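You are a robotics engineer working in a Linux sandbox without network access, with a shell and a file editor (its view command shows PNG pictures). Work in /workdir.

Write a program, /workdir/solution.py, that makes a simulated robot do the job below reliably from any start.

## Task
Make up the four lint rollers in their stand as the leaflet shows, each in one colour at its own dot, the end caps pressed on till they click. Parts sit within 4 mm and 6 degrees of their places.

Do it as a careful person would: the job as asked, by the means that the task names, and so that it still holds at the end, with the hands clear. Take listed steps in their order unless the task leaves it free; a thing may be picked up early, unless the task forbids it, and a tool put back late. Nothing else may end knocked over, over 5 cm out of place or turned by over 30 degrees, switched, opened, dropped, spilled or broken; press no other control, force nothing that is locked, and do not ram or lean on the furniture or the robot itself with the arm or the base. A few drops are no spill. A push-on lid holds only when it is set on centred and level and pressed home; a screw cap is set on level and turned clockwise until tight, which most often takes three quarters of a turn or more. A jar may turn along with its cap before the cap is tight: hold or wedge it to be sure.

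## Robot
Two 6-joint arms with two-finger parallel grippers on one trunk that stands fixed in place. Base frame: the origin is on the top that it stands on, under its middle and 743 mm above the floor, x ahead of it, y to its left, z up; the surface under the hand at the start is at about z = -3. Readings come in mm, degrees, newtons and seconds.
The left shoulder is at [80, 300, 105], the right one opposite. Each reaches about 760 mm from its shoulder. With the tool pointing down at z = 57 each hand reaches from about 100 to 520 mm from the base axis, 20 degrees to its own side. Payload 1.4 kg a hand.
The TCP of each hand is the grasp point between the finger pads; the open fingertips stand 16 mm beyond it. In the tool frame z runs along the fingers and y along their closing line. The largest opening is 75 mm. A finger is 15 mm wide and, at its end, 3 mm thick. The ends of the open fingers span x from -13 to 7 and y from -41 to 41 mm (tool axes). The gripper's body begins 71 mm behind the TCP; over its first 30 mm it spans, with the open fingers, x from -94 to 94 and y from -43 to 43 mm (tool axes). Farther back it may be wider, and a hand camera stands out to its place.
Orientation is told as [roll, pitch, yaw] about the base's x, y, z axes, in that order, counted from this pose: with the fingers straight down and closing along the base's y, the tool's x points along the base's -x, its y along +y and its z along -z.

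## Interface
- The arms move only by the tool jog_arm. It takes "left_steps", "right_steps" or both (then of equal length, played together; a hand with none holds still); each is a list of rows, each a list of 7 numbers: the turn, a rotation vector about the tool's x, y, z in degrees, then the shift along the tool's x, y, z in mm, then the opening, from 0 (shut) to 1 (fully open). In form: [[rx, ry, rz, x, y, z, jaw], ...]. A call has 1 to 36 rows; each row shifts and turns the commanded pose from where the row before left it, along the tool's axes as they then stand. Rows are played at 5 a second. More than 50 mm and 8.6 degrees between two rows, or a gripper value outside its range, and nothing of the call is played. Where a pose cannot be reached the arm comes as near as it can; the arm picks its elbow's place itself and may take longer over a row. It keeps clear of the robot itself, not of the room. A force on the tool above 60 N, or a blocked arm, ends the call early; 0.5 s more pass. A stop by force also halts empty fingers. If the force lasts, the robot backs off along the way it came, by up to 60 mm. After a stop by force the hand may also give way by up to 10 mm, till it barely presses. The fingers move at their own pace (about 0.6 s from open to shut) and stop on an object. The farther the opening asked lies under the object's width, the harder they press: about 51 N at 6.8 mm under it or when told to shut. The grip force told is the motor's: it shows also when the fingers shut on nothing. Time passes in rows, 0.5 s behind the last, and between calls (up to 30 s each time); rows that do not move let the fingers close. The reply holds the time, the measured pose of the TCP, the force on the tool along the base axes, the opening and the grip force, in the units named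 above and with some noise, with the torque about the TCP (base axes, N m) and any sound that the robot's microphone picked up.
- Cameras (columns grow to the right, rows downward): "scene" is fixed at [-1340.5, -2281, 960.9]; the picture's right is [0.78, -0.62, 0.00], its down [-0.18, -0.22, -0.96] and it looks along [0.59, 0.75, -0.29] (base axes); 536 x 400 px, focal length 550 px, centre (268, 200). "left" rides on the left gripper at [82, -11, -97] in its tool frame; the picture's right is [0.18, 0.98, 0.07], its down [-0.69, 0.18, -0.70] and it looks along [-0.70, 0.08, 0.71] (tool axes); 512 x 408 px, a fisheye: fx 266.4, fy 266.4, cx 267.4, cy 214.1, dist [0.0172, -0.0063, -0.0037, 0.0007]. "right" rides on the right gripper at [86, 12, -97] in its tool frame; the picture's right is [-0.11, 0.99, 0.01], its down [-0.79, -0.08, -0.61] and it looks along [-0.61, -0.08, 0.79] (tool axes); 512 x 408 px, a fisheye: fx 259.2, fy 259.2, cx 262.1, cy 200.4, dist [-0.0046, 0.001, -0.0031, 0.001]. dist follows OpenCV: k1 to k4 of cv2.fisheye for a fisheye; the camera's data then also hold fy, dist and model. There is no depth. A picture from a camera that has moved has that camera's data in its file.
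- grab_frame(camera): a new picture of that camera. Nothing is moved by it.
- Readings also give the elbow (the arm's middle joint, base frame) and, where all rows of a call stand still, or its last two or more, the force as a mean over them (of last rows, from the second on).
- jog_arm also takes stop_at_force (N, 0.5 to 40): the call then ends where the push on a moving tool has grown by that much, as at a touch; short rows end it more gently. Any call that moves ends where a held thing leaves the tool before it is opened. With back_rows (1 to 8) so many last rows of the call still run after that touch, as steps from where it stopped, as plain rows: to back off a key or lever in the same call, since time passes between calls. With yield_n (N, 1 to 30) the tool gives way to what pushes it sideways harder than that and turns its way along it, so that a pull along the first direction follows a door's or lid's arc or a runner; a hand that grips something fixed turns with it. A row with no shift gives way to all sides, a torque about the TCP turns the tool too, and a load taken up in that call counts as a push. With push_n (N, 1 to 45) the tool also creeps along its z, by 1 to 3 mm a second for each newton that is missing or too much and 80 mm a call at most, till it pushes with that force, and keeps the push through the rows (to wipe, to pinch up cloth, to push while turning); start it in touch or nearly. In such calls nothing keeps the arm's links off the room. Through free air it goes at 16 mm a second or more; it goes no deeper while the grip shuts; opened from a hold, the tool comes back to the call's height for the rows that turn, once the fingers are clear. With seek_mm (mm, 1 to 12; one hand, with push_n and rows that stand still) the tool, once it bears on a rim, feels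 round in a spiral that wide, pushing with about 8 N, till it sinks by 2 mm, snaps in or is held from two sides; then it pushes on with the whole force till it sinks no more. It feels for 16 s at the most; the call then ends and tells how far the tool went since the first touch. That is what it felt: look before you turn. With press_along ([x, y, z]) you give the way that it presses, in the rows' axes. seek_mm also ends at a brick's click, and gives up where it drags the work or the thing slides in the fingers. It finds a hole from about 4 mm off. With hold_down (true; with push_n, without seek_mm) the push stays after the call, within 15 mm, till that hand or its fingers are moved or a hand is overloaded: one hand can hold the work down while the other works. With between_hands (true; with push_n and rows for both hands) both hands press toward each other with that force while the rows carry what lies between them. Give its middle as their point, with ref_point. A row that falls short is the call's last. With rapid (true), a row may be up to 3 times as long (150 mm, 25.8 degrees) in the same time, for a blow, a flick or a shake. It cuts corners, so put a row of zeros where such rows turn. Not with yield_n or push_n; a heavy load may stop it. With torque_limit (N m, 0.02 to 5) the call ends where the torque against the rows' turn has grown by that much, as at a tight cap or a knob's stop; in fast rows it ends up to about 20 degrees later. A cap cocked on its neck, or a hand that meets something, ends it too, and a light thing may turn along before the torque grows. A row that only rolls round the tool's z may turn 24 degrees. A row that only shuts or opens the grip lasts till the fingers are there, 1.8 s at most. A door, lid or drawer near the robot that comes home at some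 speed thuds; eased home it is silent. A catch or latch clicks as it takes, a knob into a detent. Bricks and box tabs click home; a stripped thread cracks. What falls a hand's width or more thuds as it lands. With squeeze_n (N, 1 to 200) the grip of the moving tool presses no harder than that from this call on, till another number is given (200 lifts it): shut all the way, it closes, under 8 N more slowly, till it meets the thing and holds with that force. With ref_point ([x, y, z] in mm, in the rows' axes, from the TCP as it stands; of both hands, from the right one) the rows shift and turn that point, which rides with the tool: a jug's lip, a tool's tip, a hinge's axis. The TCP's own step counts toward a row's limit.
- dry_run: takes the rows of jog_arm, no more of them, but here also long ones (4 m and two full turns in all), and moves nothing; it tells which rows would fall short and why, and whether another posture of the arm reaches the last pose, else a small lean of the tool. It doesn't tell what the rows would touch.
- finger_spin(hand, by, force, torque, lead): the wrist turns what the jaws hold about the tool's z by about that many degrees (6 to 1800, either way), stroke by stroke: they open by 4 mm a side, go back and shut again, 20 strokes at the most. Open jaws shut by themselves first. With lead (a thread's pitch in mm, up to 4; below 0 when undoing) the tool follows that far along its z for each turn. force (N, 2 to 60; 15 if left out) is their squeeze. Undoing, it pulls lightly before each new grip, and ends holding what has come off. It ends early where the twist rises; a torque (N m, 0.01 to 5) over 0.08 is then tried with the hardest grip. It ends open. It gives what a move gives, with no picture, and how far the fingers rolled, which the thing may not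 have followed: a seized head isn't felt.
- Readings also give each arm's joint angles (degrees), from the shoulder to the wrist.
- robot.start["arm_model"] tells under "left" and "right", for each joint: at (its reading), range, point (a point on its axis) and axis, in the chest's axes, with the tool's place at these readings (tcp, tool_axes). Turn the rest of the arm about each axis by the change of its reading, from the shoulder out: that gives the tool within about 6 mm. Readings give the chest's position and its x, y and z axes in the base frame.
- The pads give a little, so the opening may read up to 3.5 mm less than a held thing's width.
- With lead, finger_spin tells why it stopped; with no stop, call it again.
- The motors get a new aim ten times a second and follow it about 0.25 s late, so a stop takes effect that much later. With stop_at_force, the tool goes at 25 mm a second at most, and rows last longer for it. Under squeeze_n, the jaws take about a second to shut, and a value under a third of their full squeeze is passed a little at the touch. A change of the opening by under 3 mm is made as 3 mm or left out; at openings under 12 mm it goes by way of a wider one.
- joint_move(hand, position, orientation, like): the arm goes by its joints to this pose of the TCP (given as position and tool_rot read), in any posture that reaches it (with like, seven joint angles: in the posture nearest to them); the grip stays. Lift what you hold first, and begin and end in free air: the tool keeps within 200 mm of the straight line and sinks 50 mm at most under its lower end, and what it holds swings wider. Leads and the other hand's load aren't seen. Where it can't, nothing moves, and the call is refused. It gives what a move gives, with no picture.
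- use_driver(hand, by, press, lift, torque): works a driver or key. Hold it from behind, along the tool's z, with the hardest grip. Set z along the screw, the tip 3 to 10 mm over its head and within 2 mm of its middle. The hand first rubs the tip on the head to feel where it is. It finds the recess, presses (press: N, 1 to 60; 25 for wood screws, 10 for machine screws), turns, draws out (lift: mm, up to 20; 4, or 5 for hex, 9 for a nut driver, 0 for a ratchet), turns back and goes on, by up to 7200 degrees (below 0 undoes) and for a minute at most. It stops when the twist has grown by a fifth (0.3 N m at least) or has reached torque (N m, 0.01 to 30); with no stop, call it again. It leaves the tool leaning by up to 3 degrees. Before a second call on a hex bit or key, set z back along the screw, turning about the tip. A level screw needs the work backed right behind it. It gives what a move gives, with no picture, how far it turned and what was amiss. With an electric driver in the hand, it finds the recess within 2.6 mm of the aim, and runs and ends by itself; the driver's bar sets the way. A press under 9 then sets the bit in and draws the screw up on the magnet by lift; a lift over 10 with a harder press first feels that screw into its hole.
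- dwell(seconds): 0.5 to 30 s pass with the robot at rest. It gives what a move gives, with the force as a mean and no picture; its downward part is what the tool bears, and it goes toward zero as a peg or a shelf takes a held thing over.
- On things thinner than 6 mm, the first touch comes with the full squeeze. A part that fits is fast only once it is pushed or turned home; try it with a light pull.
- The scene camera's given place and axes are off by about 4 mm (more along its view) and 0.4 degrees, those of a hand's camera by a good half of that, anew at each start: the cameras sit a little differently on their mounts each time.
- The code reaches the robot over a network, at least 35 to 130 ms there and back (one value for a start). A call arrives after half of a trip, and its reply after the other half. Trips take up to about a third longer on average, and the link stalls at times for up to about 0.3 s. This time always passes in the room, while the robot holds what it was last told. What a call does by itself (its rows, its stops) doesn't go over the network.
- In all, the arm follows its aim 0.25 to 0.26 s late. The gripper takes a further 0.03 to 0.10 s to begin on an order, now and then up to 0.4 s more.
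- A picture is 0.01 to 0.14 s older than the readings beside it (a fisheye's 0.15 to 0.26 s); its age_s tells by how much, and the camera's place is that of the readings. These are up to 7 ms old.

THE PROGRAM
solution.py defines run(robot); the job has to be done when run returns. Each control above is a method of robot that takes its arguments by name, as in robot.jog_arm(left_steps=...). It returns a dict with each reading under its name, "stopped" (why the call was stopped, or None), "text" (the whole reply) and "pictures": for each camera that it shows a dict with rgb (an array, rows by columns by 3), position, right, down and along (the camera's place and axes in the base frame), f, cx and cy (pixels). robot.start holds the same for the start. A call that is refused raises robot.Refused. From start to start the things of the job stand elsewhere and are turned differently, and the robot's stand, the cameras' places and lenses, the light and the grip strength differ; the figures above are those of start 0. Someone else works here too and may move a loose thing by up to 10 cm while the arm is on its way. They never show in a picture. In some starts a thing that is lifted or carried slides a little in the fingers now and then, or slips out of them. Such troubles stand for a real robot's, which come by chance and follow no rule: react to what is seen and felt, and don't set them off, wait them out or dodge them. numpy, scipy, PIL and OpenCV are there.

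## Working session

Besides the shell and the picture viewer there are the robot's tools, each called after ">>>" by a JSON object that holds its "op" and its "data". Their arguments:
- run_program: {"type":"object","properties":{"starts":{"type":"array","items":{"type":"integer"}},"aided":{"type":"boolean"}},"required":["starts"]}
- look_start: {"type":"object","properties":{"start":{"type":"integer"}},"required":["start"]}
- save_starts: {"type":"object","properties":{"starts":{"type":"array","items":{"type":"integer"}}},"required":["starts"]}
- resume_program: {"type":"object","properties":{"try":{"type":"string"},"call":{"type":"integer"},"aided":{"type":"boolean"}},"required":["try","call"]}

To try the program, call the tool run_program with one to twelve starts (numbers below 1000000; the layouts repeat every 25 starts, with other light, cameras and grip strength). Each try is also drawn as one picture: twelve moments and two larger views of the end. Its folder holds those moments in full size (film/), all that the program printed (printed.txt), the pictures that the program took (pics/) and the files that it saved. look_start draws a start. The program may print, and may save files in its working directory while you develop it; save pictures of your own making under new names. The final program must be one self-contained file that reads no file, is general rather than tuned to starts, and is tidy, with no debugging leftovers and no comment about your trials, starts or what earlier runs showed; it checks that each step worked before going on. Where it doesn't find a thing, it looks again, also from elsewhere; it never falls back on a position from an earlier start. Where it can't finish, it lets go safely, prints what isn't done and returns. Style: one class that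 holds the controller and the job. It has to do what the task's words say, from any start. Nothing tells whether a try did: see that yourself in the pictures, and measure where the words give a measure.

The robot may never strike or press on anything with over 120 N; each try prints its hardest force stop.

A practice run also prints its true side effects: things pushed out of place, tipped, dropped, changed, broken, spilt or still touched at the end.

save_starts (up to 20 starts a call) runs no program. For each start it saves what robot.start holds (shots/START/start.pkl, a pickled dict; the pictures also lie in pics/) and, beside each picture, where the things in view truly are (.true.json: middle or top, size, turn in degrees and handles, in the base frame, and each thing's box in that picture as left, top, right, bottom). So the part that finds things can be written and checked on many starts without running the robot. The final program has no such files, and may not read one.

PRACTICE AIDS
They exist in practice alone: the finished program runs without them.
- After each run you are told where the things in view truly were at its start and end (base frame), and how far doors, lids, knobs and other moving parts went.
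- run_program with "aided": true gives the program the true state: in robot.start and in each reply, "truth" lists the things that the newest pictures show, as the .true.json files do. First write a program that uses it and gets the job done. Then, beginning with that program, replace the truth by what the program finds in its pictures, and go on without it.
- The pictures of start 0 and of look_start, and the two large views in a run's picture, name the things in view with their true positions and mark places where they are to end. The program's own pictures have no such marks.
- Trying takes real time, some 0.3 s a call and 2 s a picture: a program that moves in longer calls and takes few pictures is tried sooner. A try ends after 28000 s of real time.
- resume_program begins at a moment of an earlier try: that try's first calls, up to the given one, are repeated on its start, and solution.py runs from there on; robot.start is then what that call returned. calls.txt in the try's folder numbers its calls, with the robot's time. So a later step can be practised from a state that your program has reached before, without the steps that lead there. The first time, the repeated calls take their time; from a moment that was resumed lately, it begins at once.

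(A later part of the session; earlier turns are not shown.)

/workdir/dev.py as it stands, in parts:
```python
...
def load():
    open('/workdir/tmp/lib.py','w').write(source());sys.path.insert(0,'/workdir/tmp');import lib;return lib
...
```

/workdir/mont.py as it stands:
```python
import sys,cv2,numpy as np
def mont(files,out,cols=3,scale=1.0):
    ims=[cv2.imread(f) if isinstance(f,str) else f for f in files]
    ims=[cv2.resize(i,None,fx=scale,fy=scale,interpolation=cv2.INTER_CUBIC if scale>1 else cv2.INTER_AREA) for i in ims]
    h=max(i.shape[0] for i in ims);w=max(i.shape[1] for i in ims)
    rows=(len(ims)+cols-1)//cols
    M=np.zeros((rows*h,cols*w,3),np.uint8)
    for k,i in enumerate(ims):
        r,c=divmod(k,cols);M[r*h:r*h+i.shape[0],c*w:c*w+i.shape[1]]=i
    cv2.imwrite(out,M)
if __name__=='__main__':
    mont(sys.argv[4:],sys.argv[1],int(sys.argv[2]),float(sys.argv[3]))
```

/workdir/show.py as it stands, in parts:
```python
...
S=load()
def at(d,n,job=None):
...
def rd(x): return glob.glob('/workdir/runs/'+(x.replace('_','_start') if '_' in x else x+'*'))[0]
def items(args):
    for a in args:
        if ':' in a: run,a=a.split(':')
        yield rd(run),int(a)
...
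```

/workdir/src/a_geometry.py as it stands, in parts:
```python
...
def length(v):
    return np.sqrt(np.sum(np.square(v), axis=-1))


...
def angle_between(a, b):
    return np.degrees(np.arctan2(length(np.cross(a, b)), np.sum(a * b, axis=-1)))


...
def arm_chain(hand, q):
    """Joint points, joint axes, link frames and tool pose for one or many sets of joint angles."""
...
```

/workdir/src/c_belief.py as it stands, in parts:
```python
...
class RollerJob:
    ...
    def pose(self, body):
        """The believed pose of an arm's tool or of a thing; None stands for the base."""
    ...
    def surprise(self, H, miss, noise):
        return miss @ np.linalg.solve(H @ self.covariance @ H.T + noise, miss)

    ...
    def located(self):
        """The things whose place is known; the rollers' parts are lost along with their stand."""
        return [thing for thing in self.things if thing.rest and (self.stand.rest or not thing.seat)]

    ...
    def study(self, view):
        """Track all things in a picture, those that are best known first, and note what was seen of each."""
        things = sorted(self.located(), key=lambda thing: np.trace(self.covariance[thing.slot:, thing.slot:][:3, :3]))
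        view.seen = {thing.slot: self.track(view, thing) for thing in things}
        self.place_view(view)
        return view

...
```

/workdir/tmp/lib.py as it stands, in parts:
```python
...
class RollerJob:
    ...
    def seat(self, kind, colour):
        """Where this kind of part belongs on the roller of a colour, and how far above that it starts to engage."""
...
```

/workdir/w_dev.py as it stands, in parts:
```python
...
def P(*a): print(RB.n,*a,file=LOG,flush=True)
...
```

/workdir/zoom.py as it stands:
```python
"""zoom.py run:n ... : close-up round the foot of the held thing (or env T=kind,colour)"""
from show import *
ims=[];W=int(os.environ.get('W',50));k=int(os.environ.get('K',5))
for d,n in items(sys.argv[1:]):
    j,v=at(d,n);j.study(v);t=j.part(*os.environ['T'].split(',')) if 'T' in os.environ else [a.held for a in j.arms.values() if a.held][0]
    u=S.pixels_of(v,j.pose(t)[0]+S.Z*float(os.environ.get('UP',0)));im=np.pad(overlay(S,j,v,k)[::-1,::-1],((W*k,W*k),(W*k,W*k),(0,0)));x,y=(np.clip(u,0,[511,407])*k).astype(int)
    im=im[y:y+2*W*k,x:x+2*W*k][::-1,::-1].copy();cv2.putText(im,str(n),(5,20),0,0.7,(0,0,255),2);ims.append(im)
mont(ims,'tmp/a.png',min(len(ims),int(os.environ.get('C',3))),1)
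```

View /workdir/runs/026_start13/film.png

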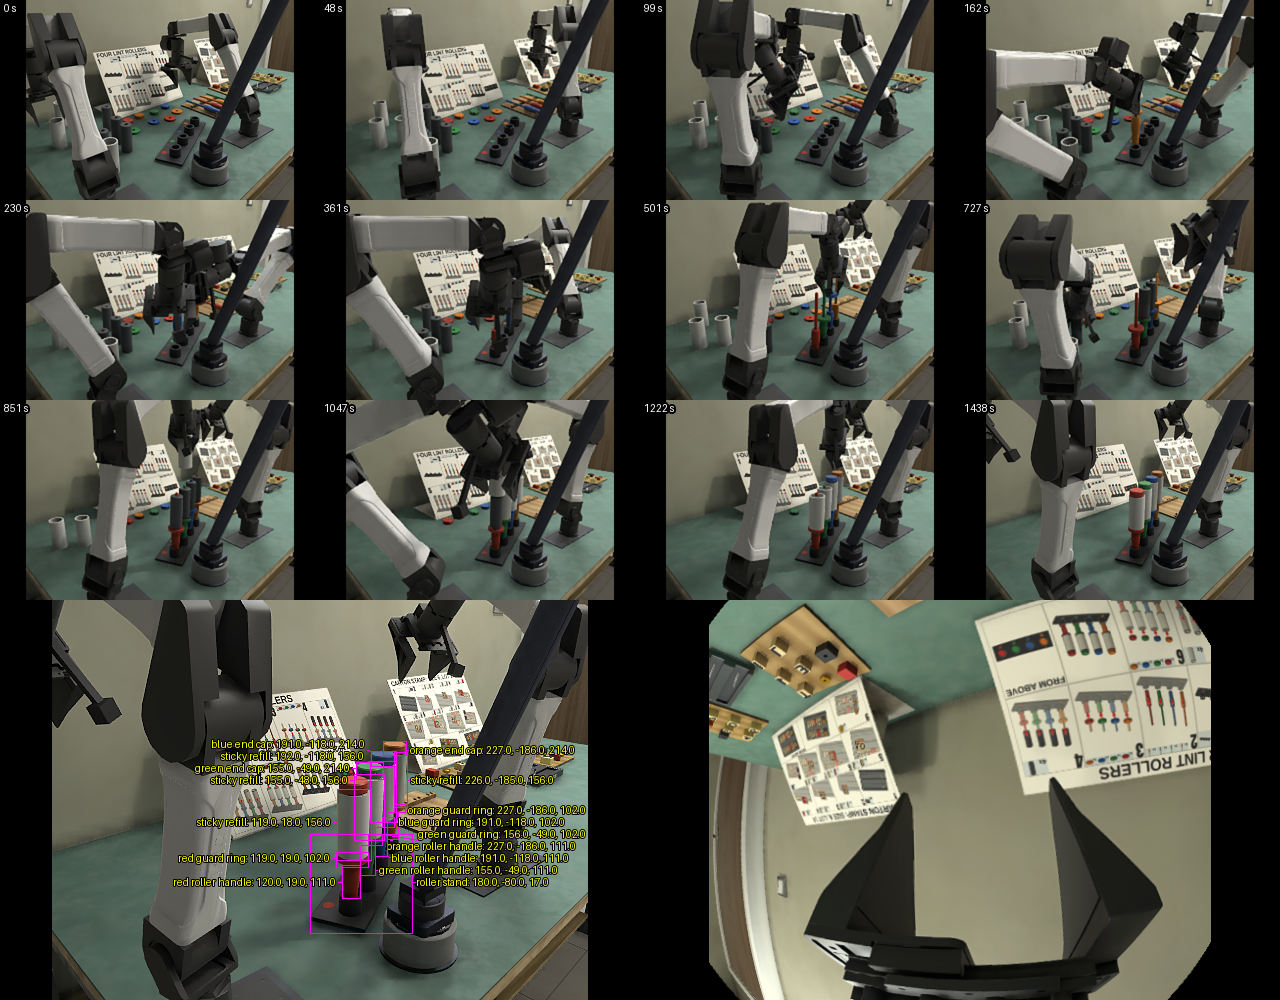

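```bash
cd /workdir && cat > dr.py <<'EOF'
"""dr.py run n0 n1: logged drives"""
from show import *
for n,h,held,free,q0,goal,cmd,q in pickle.load(open(rd(sys.argv[1])+'/drives.pkl','rb')):
    if int(sys.argv[2])<=n<=int(sys.argv[3]): print(n,h,held,'goal',goal.round(),'cmd-goal',(cmd-goal).round(1),'q-goal',(q-goal).round(1))
EOF
export OMP_NUM_THREADS=1; python dr.py 026_13 850 880; awk '$1>=858 && $1<=872' runs/026_start13/log.txt | cut -c1-130;  python dr.py 026_9 468 476
```

```text
850 right None goal [ 38. -40.  14.  72.   3.  -3.] cmd-goal [ 0.3 -0.3 -0.9  0.9 -0.1  0.6] q-goal [ 0.4 -0.3  0.6 -0.4  0.3  0.4]
854 right None goal [ 38. -40.  14.  72.   3.  -2.] cmd-goal [-0.1  0.3 -0.9 -0.1  0.2  0.7] q-goal [-0.4  0.1  0.3 -0.1  0.  -0.1]
855 right None goal [-14. -15. -14.  73.   2.  -3.] cmd-goal [-0.4  0.5 -0.9  0.9 -0.4 -0.3] q-goal [-0.3 -0.1  0.3 -0.1 -1.  -1.2]
856 left None goal [-73.  33. -55.  66.  -5.  -6.] cmd-goal [ 0.1  1.4 -1.3 -1.1 -0.4 -0.7] q-goal [-0.7 -2.   3.9 -2.1 -0.1  0.2]
859 left None goal [-73.  28. -43.  58.  -4.  -6.] cmd-goal [ 0.1 -1.7  0.6 -1.2  0.4 -0.8] q-goal [-0.7 -1.7  3.1 -1.7 -0.1  0.1]
863 left None goal [-73.  27. -40.  56.  -4.  -6.] cmd-goal [ 0.3  1.3 -1.4 -1.1  0.7 -0.7] q-goal [-0.8 -0.6  1.4 -1.5 -0.1  0.1]
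864 left None goal [-73.  27. -40.  56.  -4.  -6.] cmd-goal [ 0.3  1.4 -1.4  1.   0.6  0. ] q-goal [-0.8 -0.6  1.4 -1.4 -0.1  0.2]
865 left None goal [-73.  27. -40.  56.  -4.  -6.] cmd-goal [ 0.3  1.5 -1.4  1.   0.7 -0.7] q-goal [-0.8 -0.7  1.7 -1.4 -0.1  0.1]
866 left None goal [-73.  27. -40.  56.  -4.  -6.] cmd-goal [ 0.4  1.6 -1.4  1.   0.6 -0.7] q-goal [-0.8 -0.6  1.8 -1.1 -0.1  0.1]
867 left None goal [-73.  27. -40.  56.  -4.  -6.] cmd-goal [ 0.4  1.7 -1.4  1.   0.6 -0.1] q-goal [-0.7 -0.8  2.3 -1.7 -0.1  0.1]
868 left None goal [-73.  27. -40.  56.  -4.  -6.] cmd-goal [ 0.4  1.9 -1.4  1.   0.1 -0.7] q-goal [-0.7 -0.7  2.3 -1.7 -0.1  0. ]
869 left None goal [-73.  27. -40.  56.  -4.  -6.] cmd-goal [ 0.4  1.9 -1.4  1.  -0.  -0. ] q-goal [-0.7 -0.7  2.3 -1.7  0.   0.1]
870 right None goal [-13. -15. -14.  73.   2.  -3.] cmd-goal [ 0.1 -0.1 -0.9 -0.1  0.4  0.5] q-goal [-0.2  0.   0.1 -0.  -0.5 -0.4]
871 left None goal [-67.  34. -57.  68.  17.  17.] cmd-goal [ 0.5  2.1 -1.3  0.9  0.7  0.5] q-goal [-0.7 -2.2  6.  -3.2 -0.4 -0. ]
873 right None goal [-13. -15. -14.  73.   2.  -3.] cmd-goal [ 0.4 -0.1 -0.9 -0.1  0.7  0.6] q-goal [-0.2  0.   0.1 -0.  -0.4 -0.3]
874 left None goal [-68.  32. -51.  65.  17.  16.] cmd-goal [ 0.   0.2 -0.3 -0.   0.1  0. ] q-goal [-0.1 -0.   0.  -0.  -0.   0. ]
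875 left None goal [-70.  33. -53.  64.   2.  -3.] cmd-goal [-0.   2.1 -1.3 -1.  -0.4 -0.6] q-goal [ 0.3  1.6 -2.1  0.1  0.2  0.2]
876 left None goal [-79.  32. -53.  65. -27. -28.] cmd-goal [-0.3 -1.7  0.6  1.  -0.7 -0.7] q-goal [-0.2 -0.2 -0.4  0.8  0.2 -0.1]
879 left None goal [-78.  29. -42.  58. -27. -27.] cmd-goal [ 0.2 -1.7  0.6 -1.1 -0.8  0.5] q-goal [ 0.  -0.5  0.7 -0.7 -0.  -0.1]
858   look left seen 6 missed
859    glide [ 215.3 -179.8  250.7] err [-6.3  1.3 -1.6] F [2.1, -4.9, 3.7]
861   look left seen 6 missed
862   look right seen 0 missed
863    glide [ 215.3 -179.8  244.8] err [-5.6 -3.4 -0.8] F [-0.4, -0.5, 1.3]
864    glide [ 215.3 -179.8  244.8] err [-6.  -3.2 -1. ] F [-0.8, -0.2, 0.8]
865    glide [ 215.3 -179.8  244.8] err [-6.3 -2.4 -1.9] F [-0.9, 1.8, -0.1]
866    glide [ 215.3 -179.8  244.8] err [-6.7 -1.1 -3.8] F [-0.9, 2.9, -3.1]
867    glide [ 215.3 -179.8  244.8] err [-6.1 -2.  -4.6] F [1.3, -0.3, 1.9]
868    glide [ 215.3 -179.8  244.8] err [-6.1 -2.1 -4.6] F [-0.2, -0.1, 2.4]
869    glide [ 215.3 -179.8  244.8] err [-6.  -2.1 -4.7] F [-0.1, 0.2, 1.8]
869 SETBACK the fingertips do not get to the orange cap ['press_on', 'press_on']
869 PRESS orange
872 SETBACK the left arm was held up on its way ['press_on', 'press_on', 'travel']
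872 PRESS orange
471 left None goal [-41.  -1.   9.  90.  73.  71.] cmd-goal [ 0.4 -0.8 -0.9 -3.4  0.9  0.6] q-goal [-0.4 -1.   0.1 -5.4 -0.4 -1.6]
473 left None goal [-36.  10. -10.  74.  66.  56.] cmd-goal [ 0.4  0.7 -0.9 -0.8 -0.7 -0.6] q-goal [-0.1 -0.  -0.1 -0.1 -0.1 -0.3]
474 left None goal [-36.  11. -12.  72.  64.  55.] cmd-goal [ 0.4  0.7 -0.9 -0.8 -0.7 -0.6] q-goal [-0.  -0.1  0.2 -0.2 -0.1 -0.5]
475 left None goal [-34.  20. -26.  62.  54.  48.] cmd-goal [ 0.4  0.8 -0.9 -1.1 -0.6 -0.6] q-goal [-0.4 -0.2 -0.3 -0.2 -0.  -0.3]
476 right None goal [ 96. -37.  41.  54.  -3.  13.] cmd-goal [-0.2 -0.4  0.6 -1.5 -0.3 -0.6] q-goal [ 0.5 -0.3 -0.2 -0.1  0.8  0.1]
```

```bash
cd /workdir && n=$(grep MOVE runs/026_start8/log.txt | awk '$1<755{n=$1}END{print n}'); awk -v n=$n '$1>=n && $1<=n+62' runs/026_start8/log.txt | uniq | cut -c1-150; grep -E 'MOVE|placed' runs/026_start8/log.txt | awk '$1>700 && $1<900' | cut -c1-170
```

```text
600   look right seen 15 missed
600     over mouth -107.4 [-2.34 -0.03]
600  placed 1.048336618688456 [-2.34 -0.03  0.01] tilt 2.7
600 MOVE t=757 real=863 gcore2 right ('core', 'green') merit 3.9 lean 50 h 59 slide 0 [458.  63.  -6.] [ 43. -35.  39.  42.  28.  27.]
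606   look right seen 6 missed
607    glide [458.3  51.4  61.9] err [-0.5 -1.8 -1.2] F [-3.9, -2.3, -0.8]
609   look right seen 6 missed
610    glide [458.   62.2  53. ] err [-0.1 -1.4  0.4] F [-4.0, -1.8, -0.5]
611    glide [458.   62.2  53. ] err [ 0.  -0.3 -0.3] F [-3.2, -3.4, -0.3]
612  jaws [ 0 25] 36.3 24.6
613    glide [458.7  62.7  99.3] err [-1.8 -0.6 -0.3] F [-0.2, 0.2, -2.9]
615   look right seen 5 missed ('| held', True) [63.98 -0.22 51.05] [-0.79 -0.   -0.61]
622   look right seen 4 missed ('| held', True) [63.56 -0.53 53.59] [-0.77  0.01 -0.64]
623    glide [ 282.5 -175.6  307.7] err [-1.6  1.1 -1.8] F [-1.3, -1.1, -1.9]
625   look right seen 7 missed ('| held', True) [63.47 -0.54 53.59] [-0.76  0.01 -0.65]
626   look left seen 9 missed ('| held', True) [67.53 -5.27 50.33] [-0.78  0.06 -0.62]
627    glide [ 284.1 -170.7  310.8] err [-0.3 -0.  -1.5] F [0.0, 2.3, 1.0]
628    glide [ 284.9 -174.6  302.8] err [ 0.3  0.6 -0.5] F [-1.4, 2.1, 1.5]
628     over mouth 2.6 [0.02 0.52]
629    glide [ 285.1 -174.1  288.8] err [ 3.7  2.6 11.4] F [0.4, 0.9, 4.9]
629     over mouth 0.4 [6.66 5.47]
630    glide [ 284.9 -174.6  308.8] err [-0.3 -0.3 -0.9] F [-1.2, -0.5, -3.2]
632   look right seen 5 missed ('| held', True) [63.76 -0.35 51.38] [-0.77  0.01 -0.64]
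634   look right seen 5 missed ('| held', True) [63.76 -0.33 51.36] [-0.77  0.01 -0.64]
635   look left seen 9 missed ('| held', True) [67.26 -6.31 49.5 ] [-0.79  0.09 -0.61]
636    glide [ 283.9 -171.9  310.2] err [ 0.4 -0.4 -1.5] F [1.0, -0.4, 1.5]
637    glide [ 284.7 -175.8  302.2] err [-0.1  1.5 -1.7] F [-1.1, 1.1, 3.0]
637     over mouth 1.3 [-0.62  1.44]
638    glide [ 283.9 -171.9  310.2] err [ 0.7 -0.8 -2.2] F [1.1, -1.0, -3.4]
639    glide [ 285.  -176.5  302.2] err [-0.9  1.3 -0.8] F [0.8, 2.3, 1.8]
639     over mouth 2.2 [-0.77  0.37]
640    glide [ 284.  -175.3  288.2] err [ 3.7  2.5 12. ] F [-0.3, 1.0, 4.5]
640     over mouth 1.1 [6.68 5.63]
641    glide [ 284.7 -175.8  308.2] err [-0.3  0.3 -1.8] F [-1.0, -0.7, -4.1]
643   look right seen 6 missed ('| held', True) [63.85 -0.26 51.33] [-0.77  0.01 -0.64]
645   look right seen 6 missed ('| held', True) [63.86 -0.24 51.31] [-0.77  0.01 -0.64]
646   look left seen 9 missed ('| held', True) [67.47 -6.68 49.25] [-0.79  0.08 -0.61]
647    glide [ 284.3 -171.4  310.2] err [ 0.1 -1.9 -1.9] F [-0.1, -1.4, -3.6]
648    glide [ 285.4 -176.6  302.2] err [-0.4  1.4 -0.3] F [-0.8, 2.2, 1.9]
648     over mouth 2.7 [-0.25 -0.21]
649    glide [ 284.9 -175.2  288.2] err [ 3.4  2.2 11.7] F [-0.1, 0.1, 5.0]
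649     over mouth 0.7 [6.81 4.73]
650    glide [ 285.1 -175.3  308.2] err [-0.4 -0.3 -0.5] F [-0.3, -1.5, -4.2]
652   look right seen 3 missed ('| held', True) [63.86 -0.34 51.29] [-0.77  0.01 -0.64]
654   look right seen 3 missed ('| held', True) [63.87 -0.32 51.26] [-0.77  0.01 -0.64]
655   look left seen 9 missed ('| held', True) [67.59 -6.29 49.3 ] [-0.79  0.08 -0.61]
656    glide [ 284.4 -171.4  310.3] err [-0.2 -0.4 -1.1] F [0.4, -1.5, -3.8]
657    glide [ 285.9 -175.5  302.3] err [-0.8  0.4 -0.9] F [0.5, 1.9, 2.2]
657     over mouth 2.1 [-0.5   0.29]
658    glide [ 285.  -175.1  288.3] err [ 3.9  2.5 11.8] F [-0.9, 0.0, 5.2]
658     over mouth 0.8 [7.   5.51]
659    glide [ 285.2 -175.4  308.3] err [ 0.3  0.2 -0.5] F [-0.8, -1.6, -3.9]
661   look right seen 3 missed ('| held', True) [63.91 -0.31 51.26] [-0.77  0.01 -0.64]
767 MOVE t=937 real=1153 gcore2 right ('core', 'green') merit 3.8 lean 42 h 89 slide 0 [458.  61.  -6.] [ 29. -31.  28.  51.  -0.  -0.]
817  placed 0.05070164352332817 [ 0.09  0.69 -0.  ] tilt 0.2
817 MOVE t=999 real=1246 gcore1 right ('core', 'red') merit 4.3 lean 50 h 59 slide 0 [444. 130.  -7.] [ 12. -48.  45.  44.   0.   0.]
857  placed 1.1053263111289953 [-1.1   0.25  0.  ] tilt 0.3
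857 MOVE t=1059 real=1331 gcore0 left ('core', 'orange') merit 4.2 lean 42 h 59 slide 0 [386. -88.  -6.] [-53.  -1.  13.  36.   0.  -0.]
897  placed -0.38538340459946124 [ 1.14 -0.37 -0.01] tilt 0.3
897 MOVE t=1111 real=1416 grefill0 right ('refill', 'green') merit 3.8 lean 50 h 89 slide 0 [544.  98.  -6.] [ 15. -33.  32.  49. -28. -27.]
```

```bash
cd /workdir && cat > t39.py <<'EOF'
from show import *
for r in sys.argv[1:]:
  D=pickle.load(open(rd(r)+'/drives.pkl','rb'))
  for hand in S.SIDE:
    d=[(n,S.arm_chain(h,q).p-S.arm_chain(h,goal).p,q-cmd) for n,h,held,free,q0,goal,cmd,q in D if h==hand and free]
    print(r,hand,*['%d:%s'%(c[0][0],np.median([x[1] for x in c],0).round().astype(int).tolist()) for c in [d[i:i+len(d)//7+1] for i in range(0,len(d),len(d)//7+1)]])
EOF
export OMP_NUM_THREADS=1; python t39.py 026_13 026_8 026_11 026_7| sed 's/, /,/g'; python dr.py 026_13 700 857 | grep left | tail -12; K=6 W=45 C=3 timeout 100 python zoom.py 026_8:625 626 635 
```

```text
026_13 left 2:[0,0,-1] 160:[0,0,0] 375:[0,0,0] 572:[0,0,0] 730:[-3,0,-1] 883:[1,0,0] 1019:[0,0,0]
026_13 right 4:[0,0,0] 178:[0,0,0] 314:[0,0,0] 483:[0,0,0] 607:[0,0,0] 784:[0,0,0] 911:[0,0,0]
026_8 left 2:[0,0,-1] 122:[0,0,1] 861:[1,0,0] 984:[0,0,0] 1024:[0,0,-1] 1062:[0,0,0] 1098:[0,0,1]
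026_8 right 4:[0,0,0] 187:[0,0,0] 368:[0,0,0] 509:[0,0,0] 657:[0,0,0] 824:[0,0,0] 1130:[0,0,0]
026_11 left 2:[0,0,-1] 187:[0,0,0] 269:[0,0,0] 336:[0,0,0] 727:[0,0,0] 850:[0,0,0] 967:[0,0,1]
026_11 right 4:[0,0,0] 362:[0,0,0] 456:[0,0,0] 565:[0,0,0] 689:[0,0,0] 1009:[0,0,0] 1135:[0,0,0]
026_7 left 2:[0,0,0] 178:[0,0,0] 473:[0,0,0] 591:[0,0,-1] 682:[0,0,0] 754:[0,0,0] 796:[0,0,0]
026_7 right 4:[0,0,0] 151:[0,0,0] 264:[0,0,0] 381:[0,0,1] 529:[0,0,0] 718:[0,0,0] 933:[0,0,0]
749 left None goal [-76. -16.  11.  50.  -2.  -4.] cmd-goal [ 0.  -0.8 -1.3  1.   0.5  0.6] q-goal [-0.1  0.   0.  -0.   0.   0.2]
753 left None goal [ 15. -14. -14.  74.  -3.  -4.] cmd-goal [ 0.2  0.6 -1.1  1.1 -0.4  0.1] q-goal [ 0.2  0.  -0.1  0.1  0.1  0.9]
772 left None goal [-34. -25.  -2.  84. -72.   9.] cmd-goal [ 0.  -0.4  0.5  0.8 -1.   0.7] q-goal [ 0.2 -1.5  1.8 -2.5  0.2  2.6]
773 left None goal [-40. -37.   1.  84. -61.  -9.] cmd-goal [-0.3 -0.4  0.5  1.   0.8 -0.7] q-goal [ 0.2 -1.6  1.6 -1.9  0.3  2.1]
774 left None goal [-58. -42.  -1.  80. -49. -26.] cmd-goal [-0.3 -0.5 -0.9 -1.   0.7 -0.7] q-goal [-1.3 -1.5  1.1 -0.7 -0.1  0.4]
775 left None goal [-81. -43.  -0.  78. -31. -14.] cmd-goal [-0.3 -0.5  0.5 -1.   0.7  0.6] q-goal [-1.8 -1.3  0.6  0.4 -0.7 -0.2]
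776 left None goal [-72. -35.  -6.  74. -22. -45.] cmd-goal [-0.   0.4 -1.1 -1.1  0.7 -0.6] q-goal [-0.7 -0.8  1.  -0.2  0.3  0.8]
777 left None goal [-131.  -35.   11.   76.  -40.  -43.] cmd-goal [ 0.   0.4  0.5  0.9 -0.8  0.7] q-goal [-2.  -0.5  1.3  0.7 -0.8 -1.2]
815 left None goal [-108.  -35.   -1.   68.  -47.  -49.] cmd-goal [-0.2  0.6 -1.1 -1.  -0.7 -0.5] q-goal [-3.3 -0.2  0.5  0.8 -1.6 -0.9]
816 left None goal [-60. -15. -23.  61. -64. -33.] cmd-goal [ 0.2  0.7 -1.2 -1.1 -0.8  0.6] q-goal [-1.1 -1.5  2.4 -1.7 -0.   0.7]
817 left None goal [-57.  12. -36.  72.   0.  -0.] cmd-goal [ 0.3  1.1 -1.3  0.9  0.4  0.7] q-goal [-0.7 -1.3  2.7 -1.5 -0.4  0.5]
856 left None goal [-73.  33. -55.  66.  -5.  -6.] cmd-goal [ 0.1  1.4 -1.3 -1.1 -0.4 -0.7] q-goal [-0.7 -2.   3.9 -2.1 -0.1  0.2]
```

View /workdir/tmp/a.png

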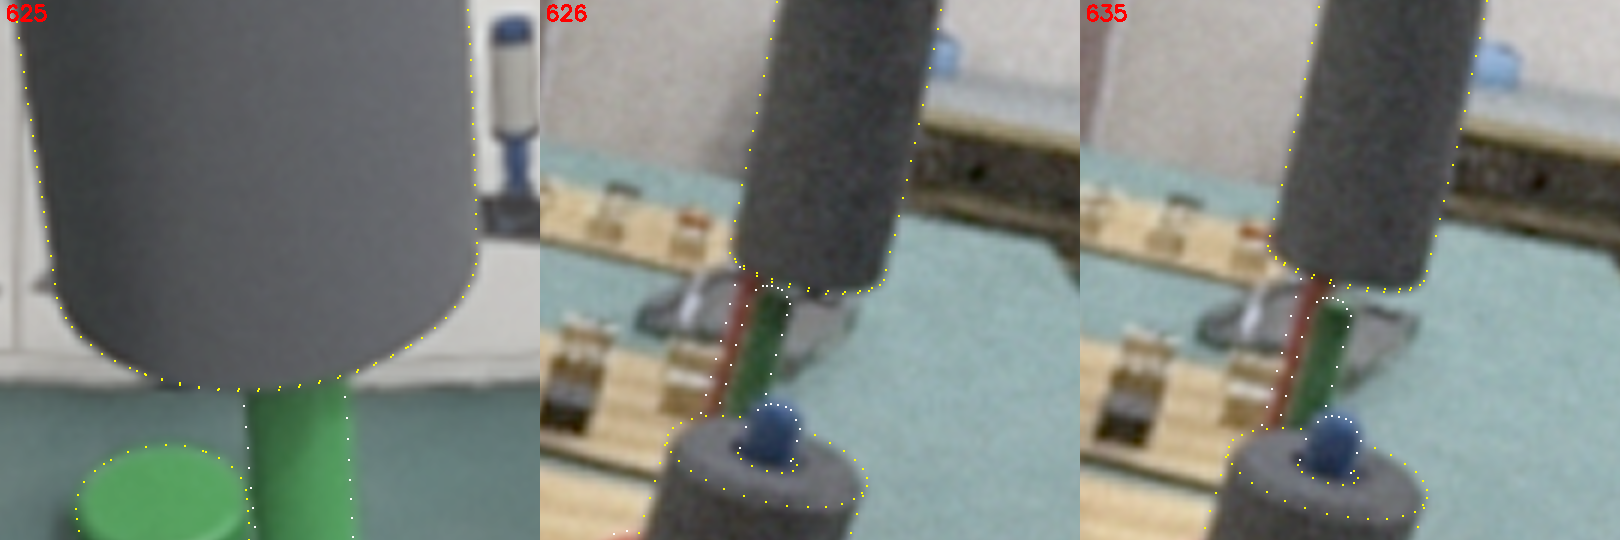

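```bash
cd /workdir && cat > why.py <<'EOF'
"""why.py run:n : each fit in a picture"""
from show import *
for d,n in items(sys.argv[1:]):
    j,v=at(d,n);old=j.fit_outline;o=[]
    def f(view,t,s):
        r=old(view,t,s)
        if r and r.share>0.25: o.append('%s%s(%s) %.2f/%.2f/%d S%.0f'%(t.colour[0],t.kind,t.seat[1][0] if t.seat else t.rest[0],r.support,r.share,r.count,j.surprise(*r.measurement)))
        return r
    j.fit_outline=f;P={t.slot:j.pose(t) for t in j.located()};e=v.arm.errors.copy();j.study(v);print(n,v.arm.hand,v.p.round(),v.arm.q.round(),'; '.join(o))
    print('   moved',*['%s%s %s %.1f'%(t.colour[0],t.kind,(j.pose(t)[0]-P[t.slot][0]).round(1),S.angle_between(j.pose(t)[1][:,2],P[t.slot][1][:,2])) for t in j.located() if S.length(j.pose(t)[0]-P[t.slot][0])>1],'play',v.arm.errors[S.PLAY],'off',v.arm.errors[S.OFFSET],'mount',v.arm.errors[S.MOUNT])
EOF
export OMP_NUM_THREADS=1; python why.py 026_8:600 625 626 632 635;  K=2 TOP=60 C=2 timeout 200 python show.py 026_8:625 626
```

```text
600 right [117. -95. 213.] [ 66. -24.  22.  58.  41.  53.] rring(r) 0.78/0.94/49 S5; gring(g) 0.70/0.94/51 S1; ghandle(g) 0.90/0.65/117 S1; rhandle(r) 0.91/0.71/115 S2; ohandle(o) 0.92/0.64/116 S12; ocap(s) 0.92/1.00/36 S3; oring(o) 0.76/0.95/56 S0; gcap(s) 0.87/0.43/13 S2; gcore(s) 0.86/0.36/30 S2; rcap(s) 1.00/0.73/24 S2; grefill(s) 0.46/0.53/23 S2; gcore(s) 0.91/1.00/85 S6; bring(b) 0.86/0.64/48 S3; bstand(s) 0.87/0.27/116 S6; gcore(b) 0.79/0.95/157 S38; gcore(b) 0.90/0.97/151 S33
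   moved gcore [-1.6 -0.7  0.5] 2.5 play [ 0.05  0.04  0.1  -0.05  0.03  0.03] off [ 0.36  0.   -0.73  0.27  0.89 -3.7 ] mount [ 0.86  2.29 -0.29 -0.03 -0.47 -0.69]
625 right [ 157. -180.  312.] [ 39. -24.   1.  68.  20.  23.] ohandle(o) 1.00/0.35/51 S5; gcore(s) 0.95/0.44/42 S9; bcap(s) 1.00/0.44/16 S5; gcap(s) 0.81/0.79/22 S2; gcore(s) 0.84/0.62/42 S8; gcore(h) 0.92/0.92/175 S4; gcore(b) 0.53/0.53/44 S6
   moved play [ 0.08  0.    0.03  0.   -0.01  0.02] off [ 0.36  0.02 -0.72  0.25  0.88 -3.71] mount [ 0.89  2.28 -0.34 -0.02 -0.47 -0.69]
626 left [341. 167. 305.] [-27.  16. -38.  72.  36.  36.] ohandle(o) 0.81/0.39/47 S5; gcore(s) 0.82/0.78/60 S5; gcap(s) 0.97/1.00/31 S12; grefill(s) 0.96/0.37/49 S17; grefill(s) 0.96/0.40/45 S11; bring(b) 0.78/0.56/21 S5; gcore(h) 0.86/0.85/63 S55; gcore(h) 0.88/0.69/65 S94; grefill(s) 0.92/0.72/66 S25; gcore(b) 0.67/0.87/68 S73; gcore(b) 0.66/0.89/69 S86
   moved gcore [ 1.4  0.7 -0.4] 2.1 gcore [-4.  -5.7 -1. ] 3.5 play [-0.14 -0.02 -0.04  0.    0.07  0.11] off [ 0.12  0.74 -1.8   1.31 -0.21  0.56] mount [ 3.34  2.65 -1.74 -0.06  0.03  0.07]
632 right [ 161. -180.  311.] [ 37. -27.   3.  64.  18.  23.] gcore(s) 0.96/0.27/27 S2; gcap(s) 0.88/0.50/15 S3; gcore(s) 0.88/0.51/36 S7; gcore(b) 0.87/0.42/58 S35; gcore(b) 0.85/0.43/58 S38; gcore(h) 0.30/0.92/57 S38; gcore(h) 0.93/0.91/175 S57
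   moved gcore [2.  5.8 2.5] 3.1 play [ 0.06  0.01  0.02 -0.02 -0.03  0.04] off [ 0.36  0.02 -0.71  0.25  0.88 -3.7 ] mount [ 0.92  2.27 -0.34 -0.02 -0.46 -0.69]
635 left [341. 167. 305.] [-27.  16. -38.  72.  36.  36.] ohandle(o) 0.84/0.39/49 S5; gcore(s) 0.81/0.78/59 S19; gcap(s) 0.97/1.00/31 S1; grefill(s) 0.96/0.38/50 S5; gcore(h) 0.89/0.85/67 S41; gcore(h) 0.93/0.69/70 S89; grefill(s) 0.98/0.40/46 S6; bring(b) 0.79/0.58/22 S2; grefill(s) 0.96/0.72/69 S27; gcore(b) 0.66/0.89/69 S2
   moved gcore [-2.5 -6.5 -1.9] 4.7 play [-0.14 -0.03 -0.05  0.01  0.07  0.13] off [ 0.11  0.74 -1.8   1.29 -0.22  0.56] mount [ 3.31  2.67 -1.79 -0.05  0.03  0.07]
```

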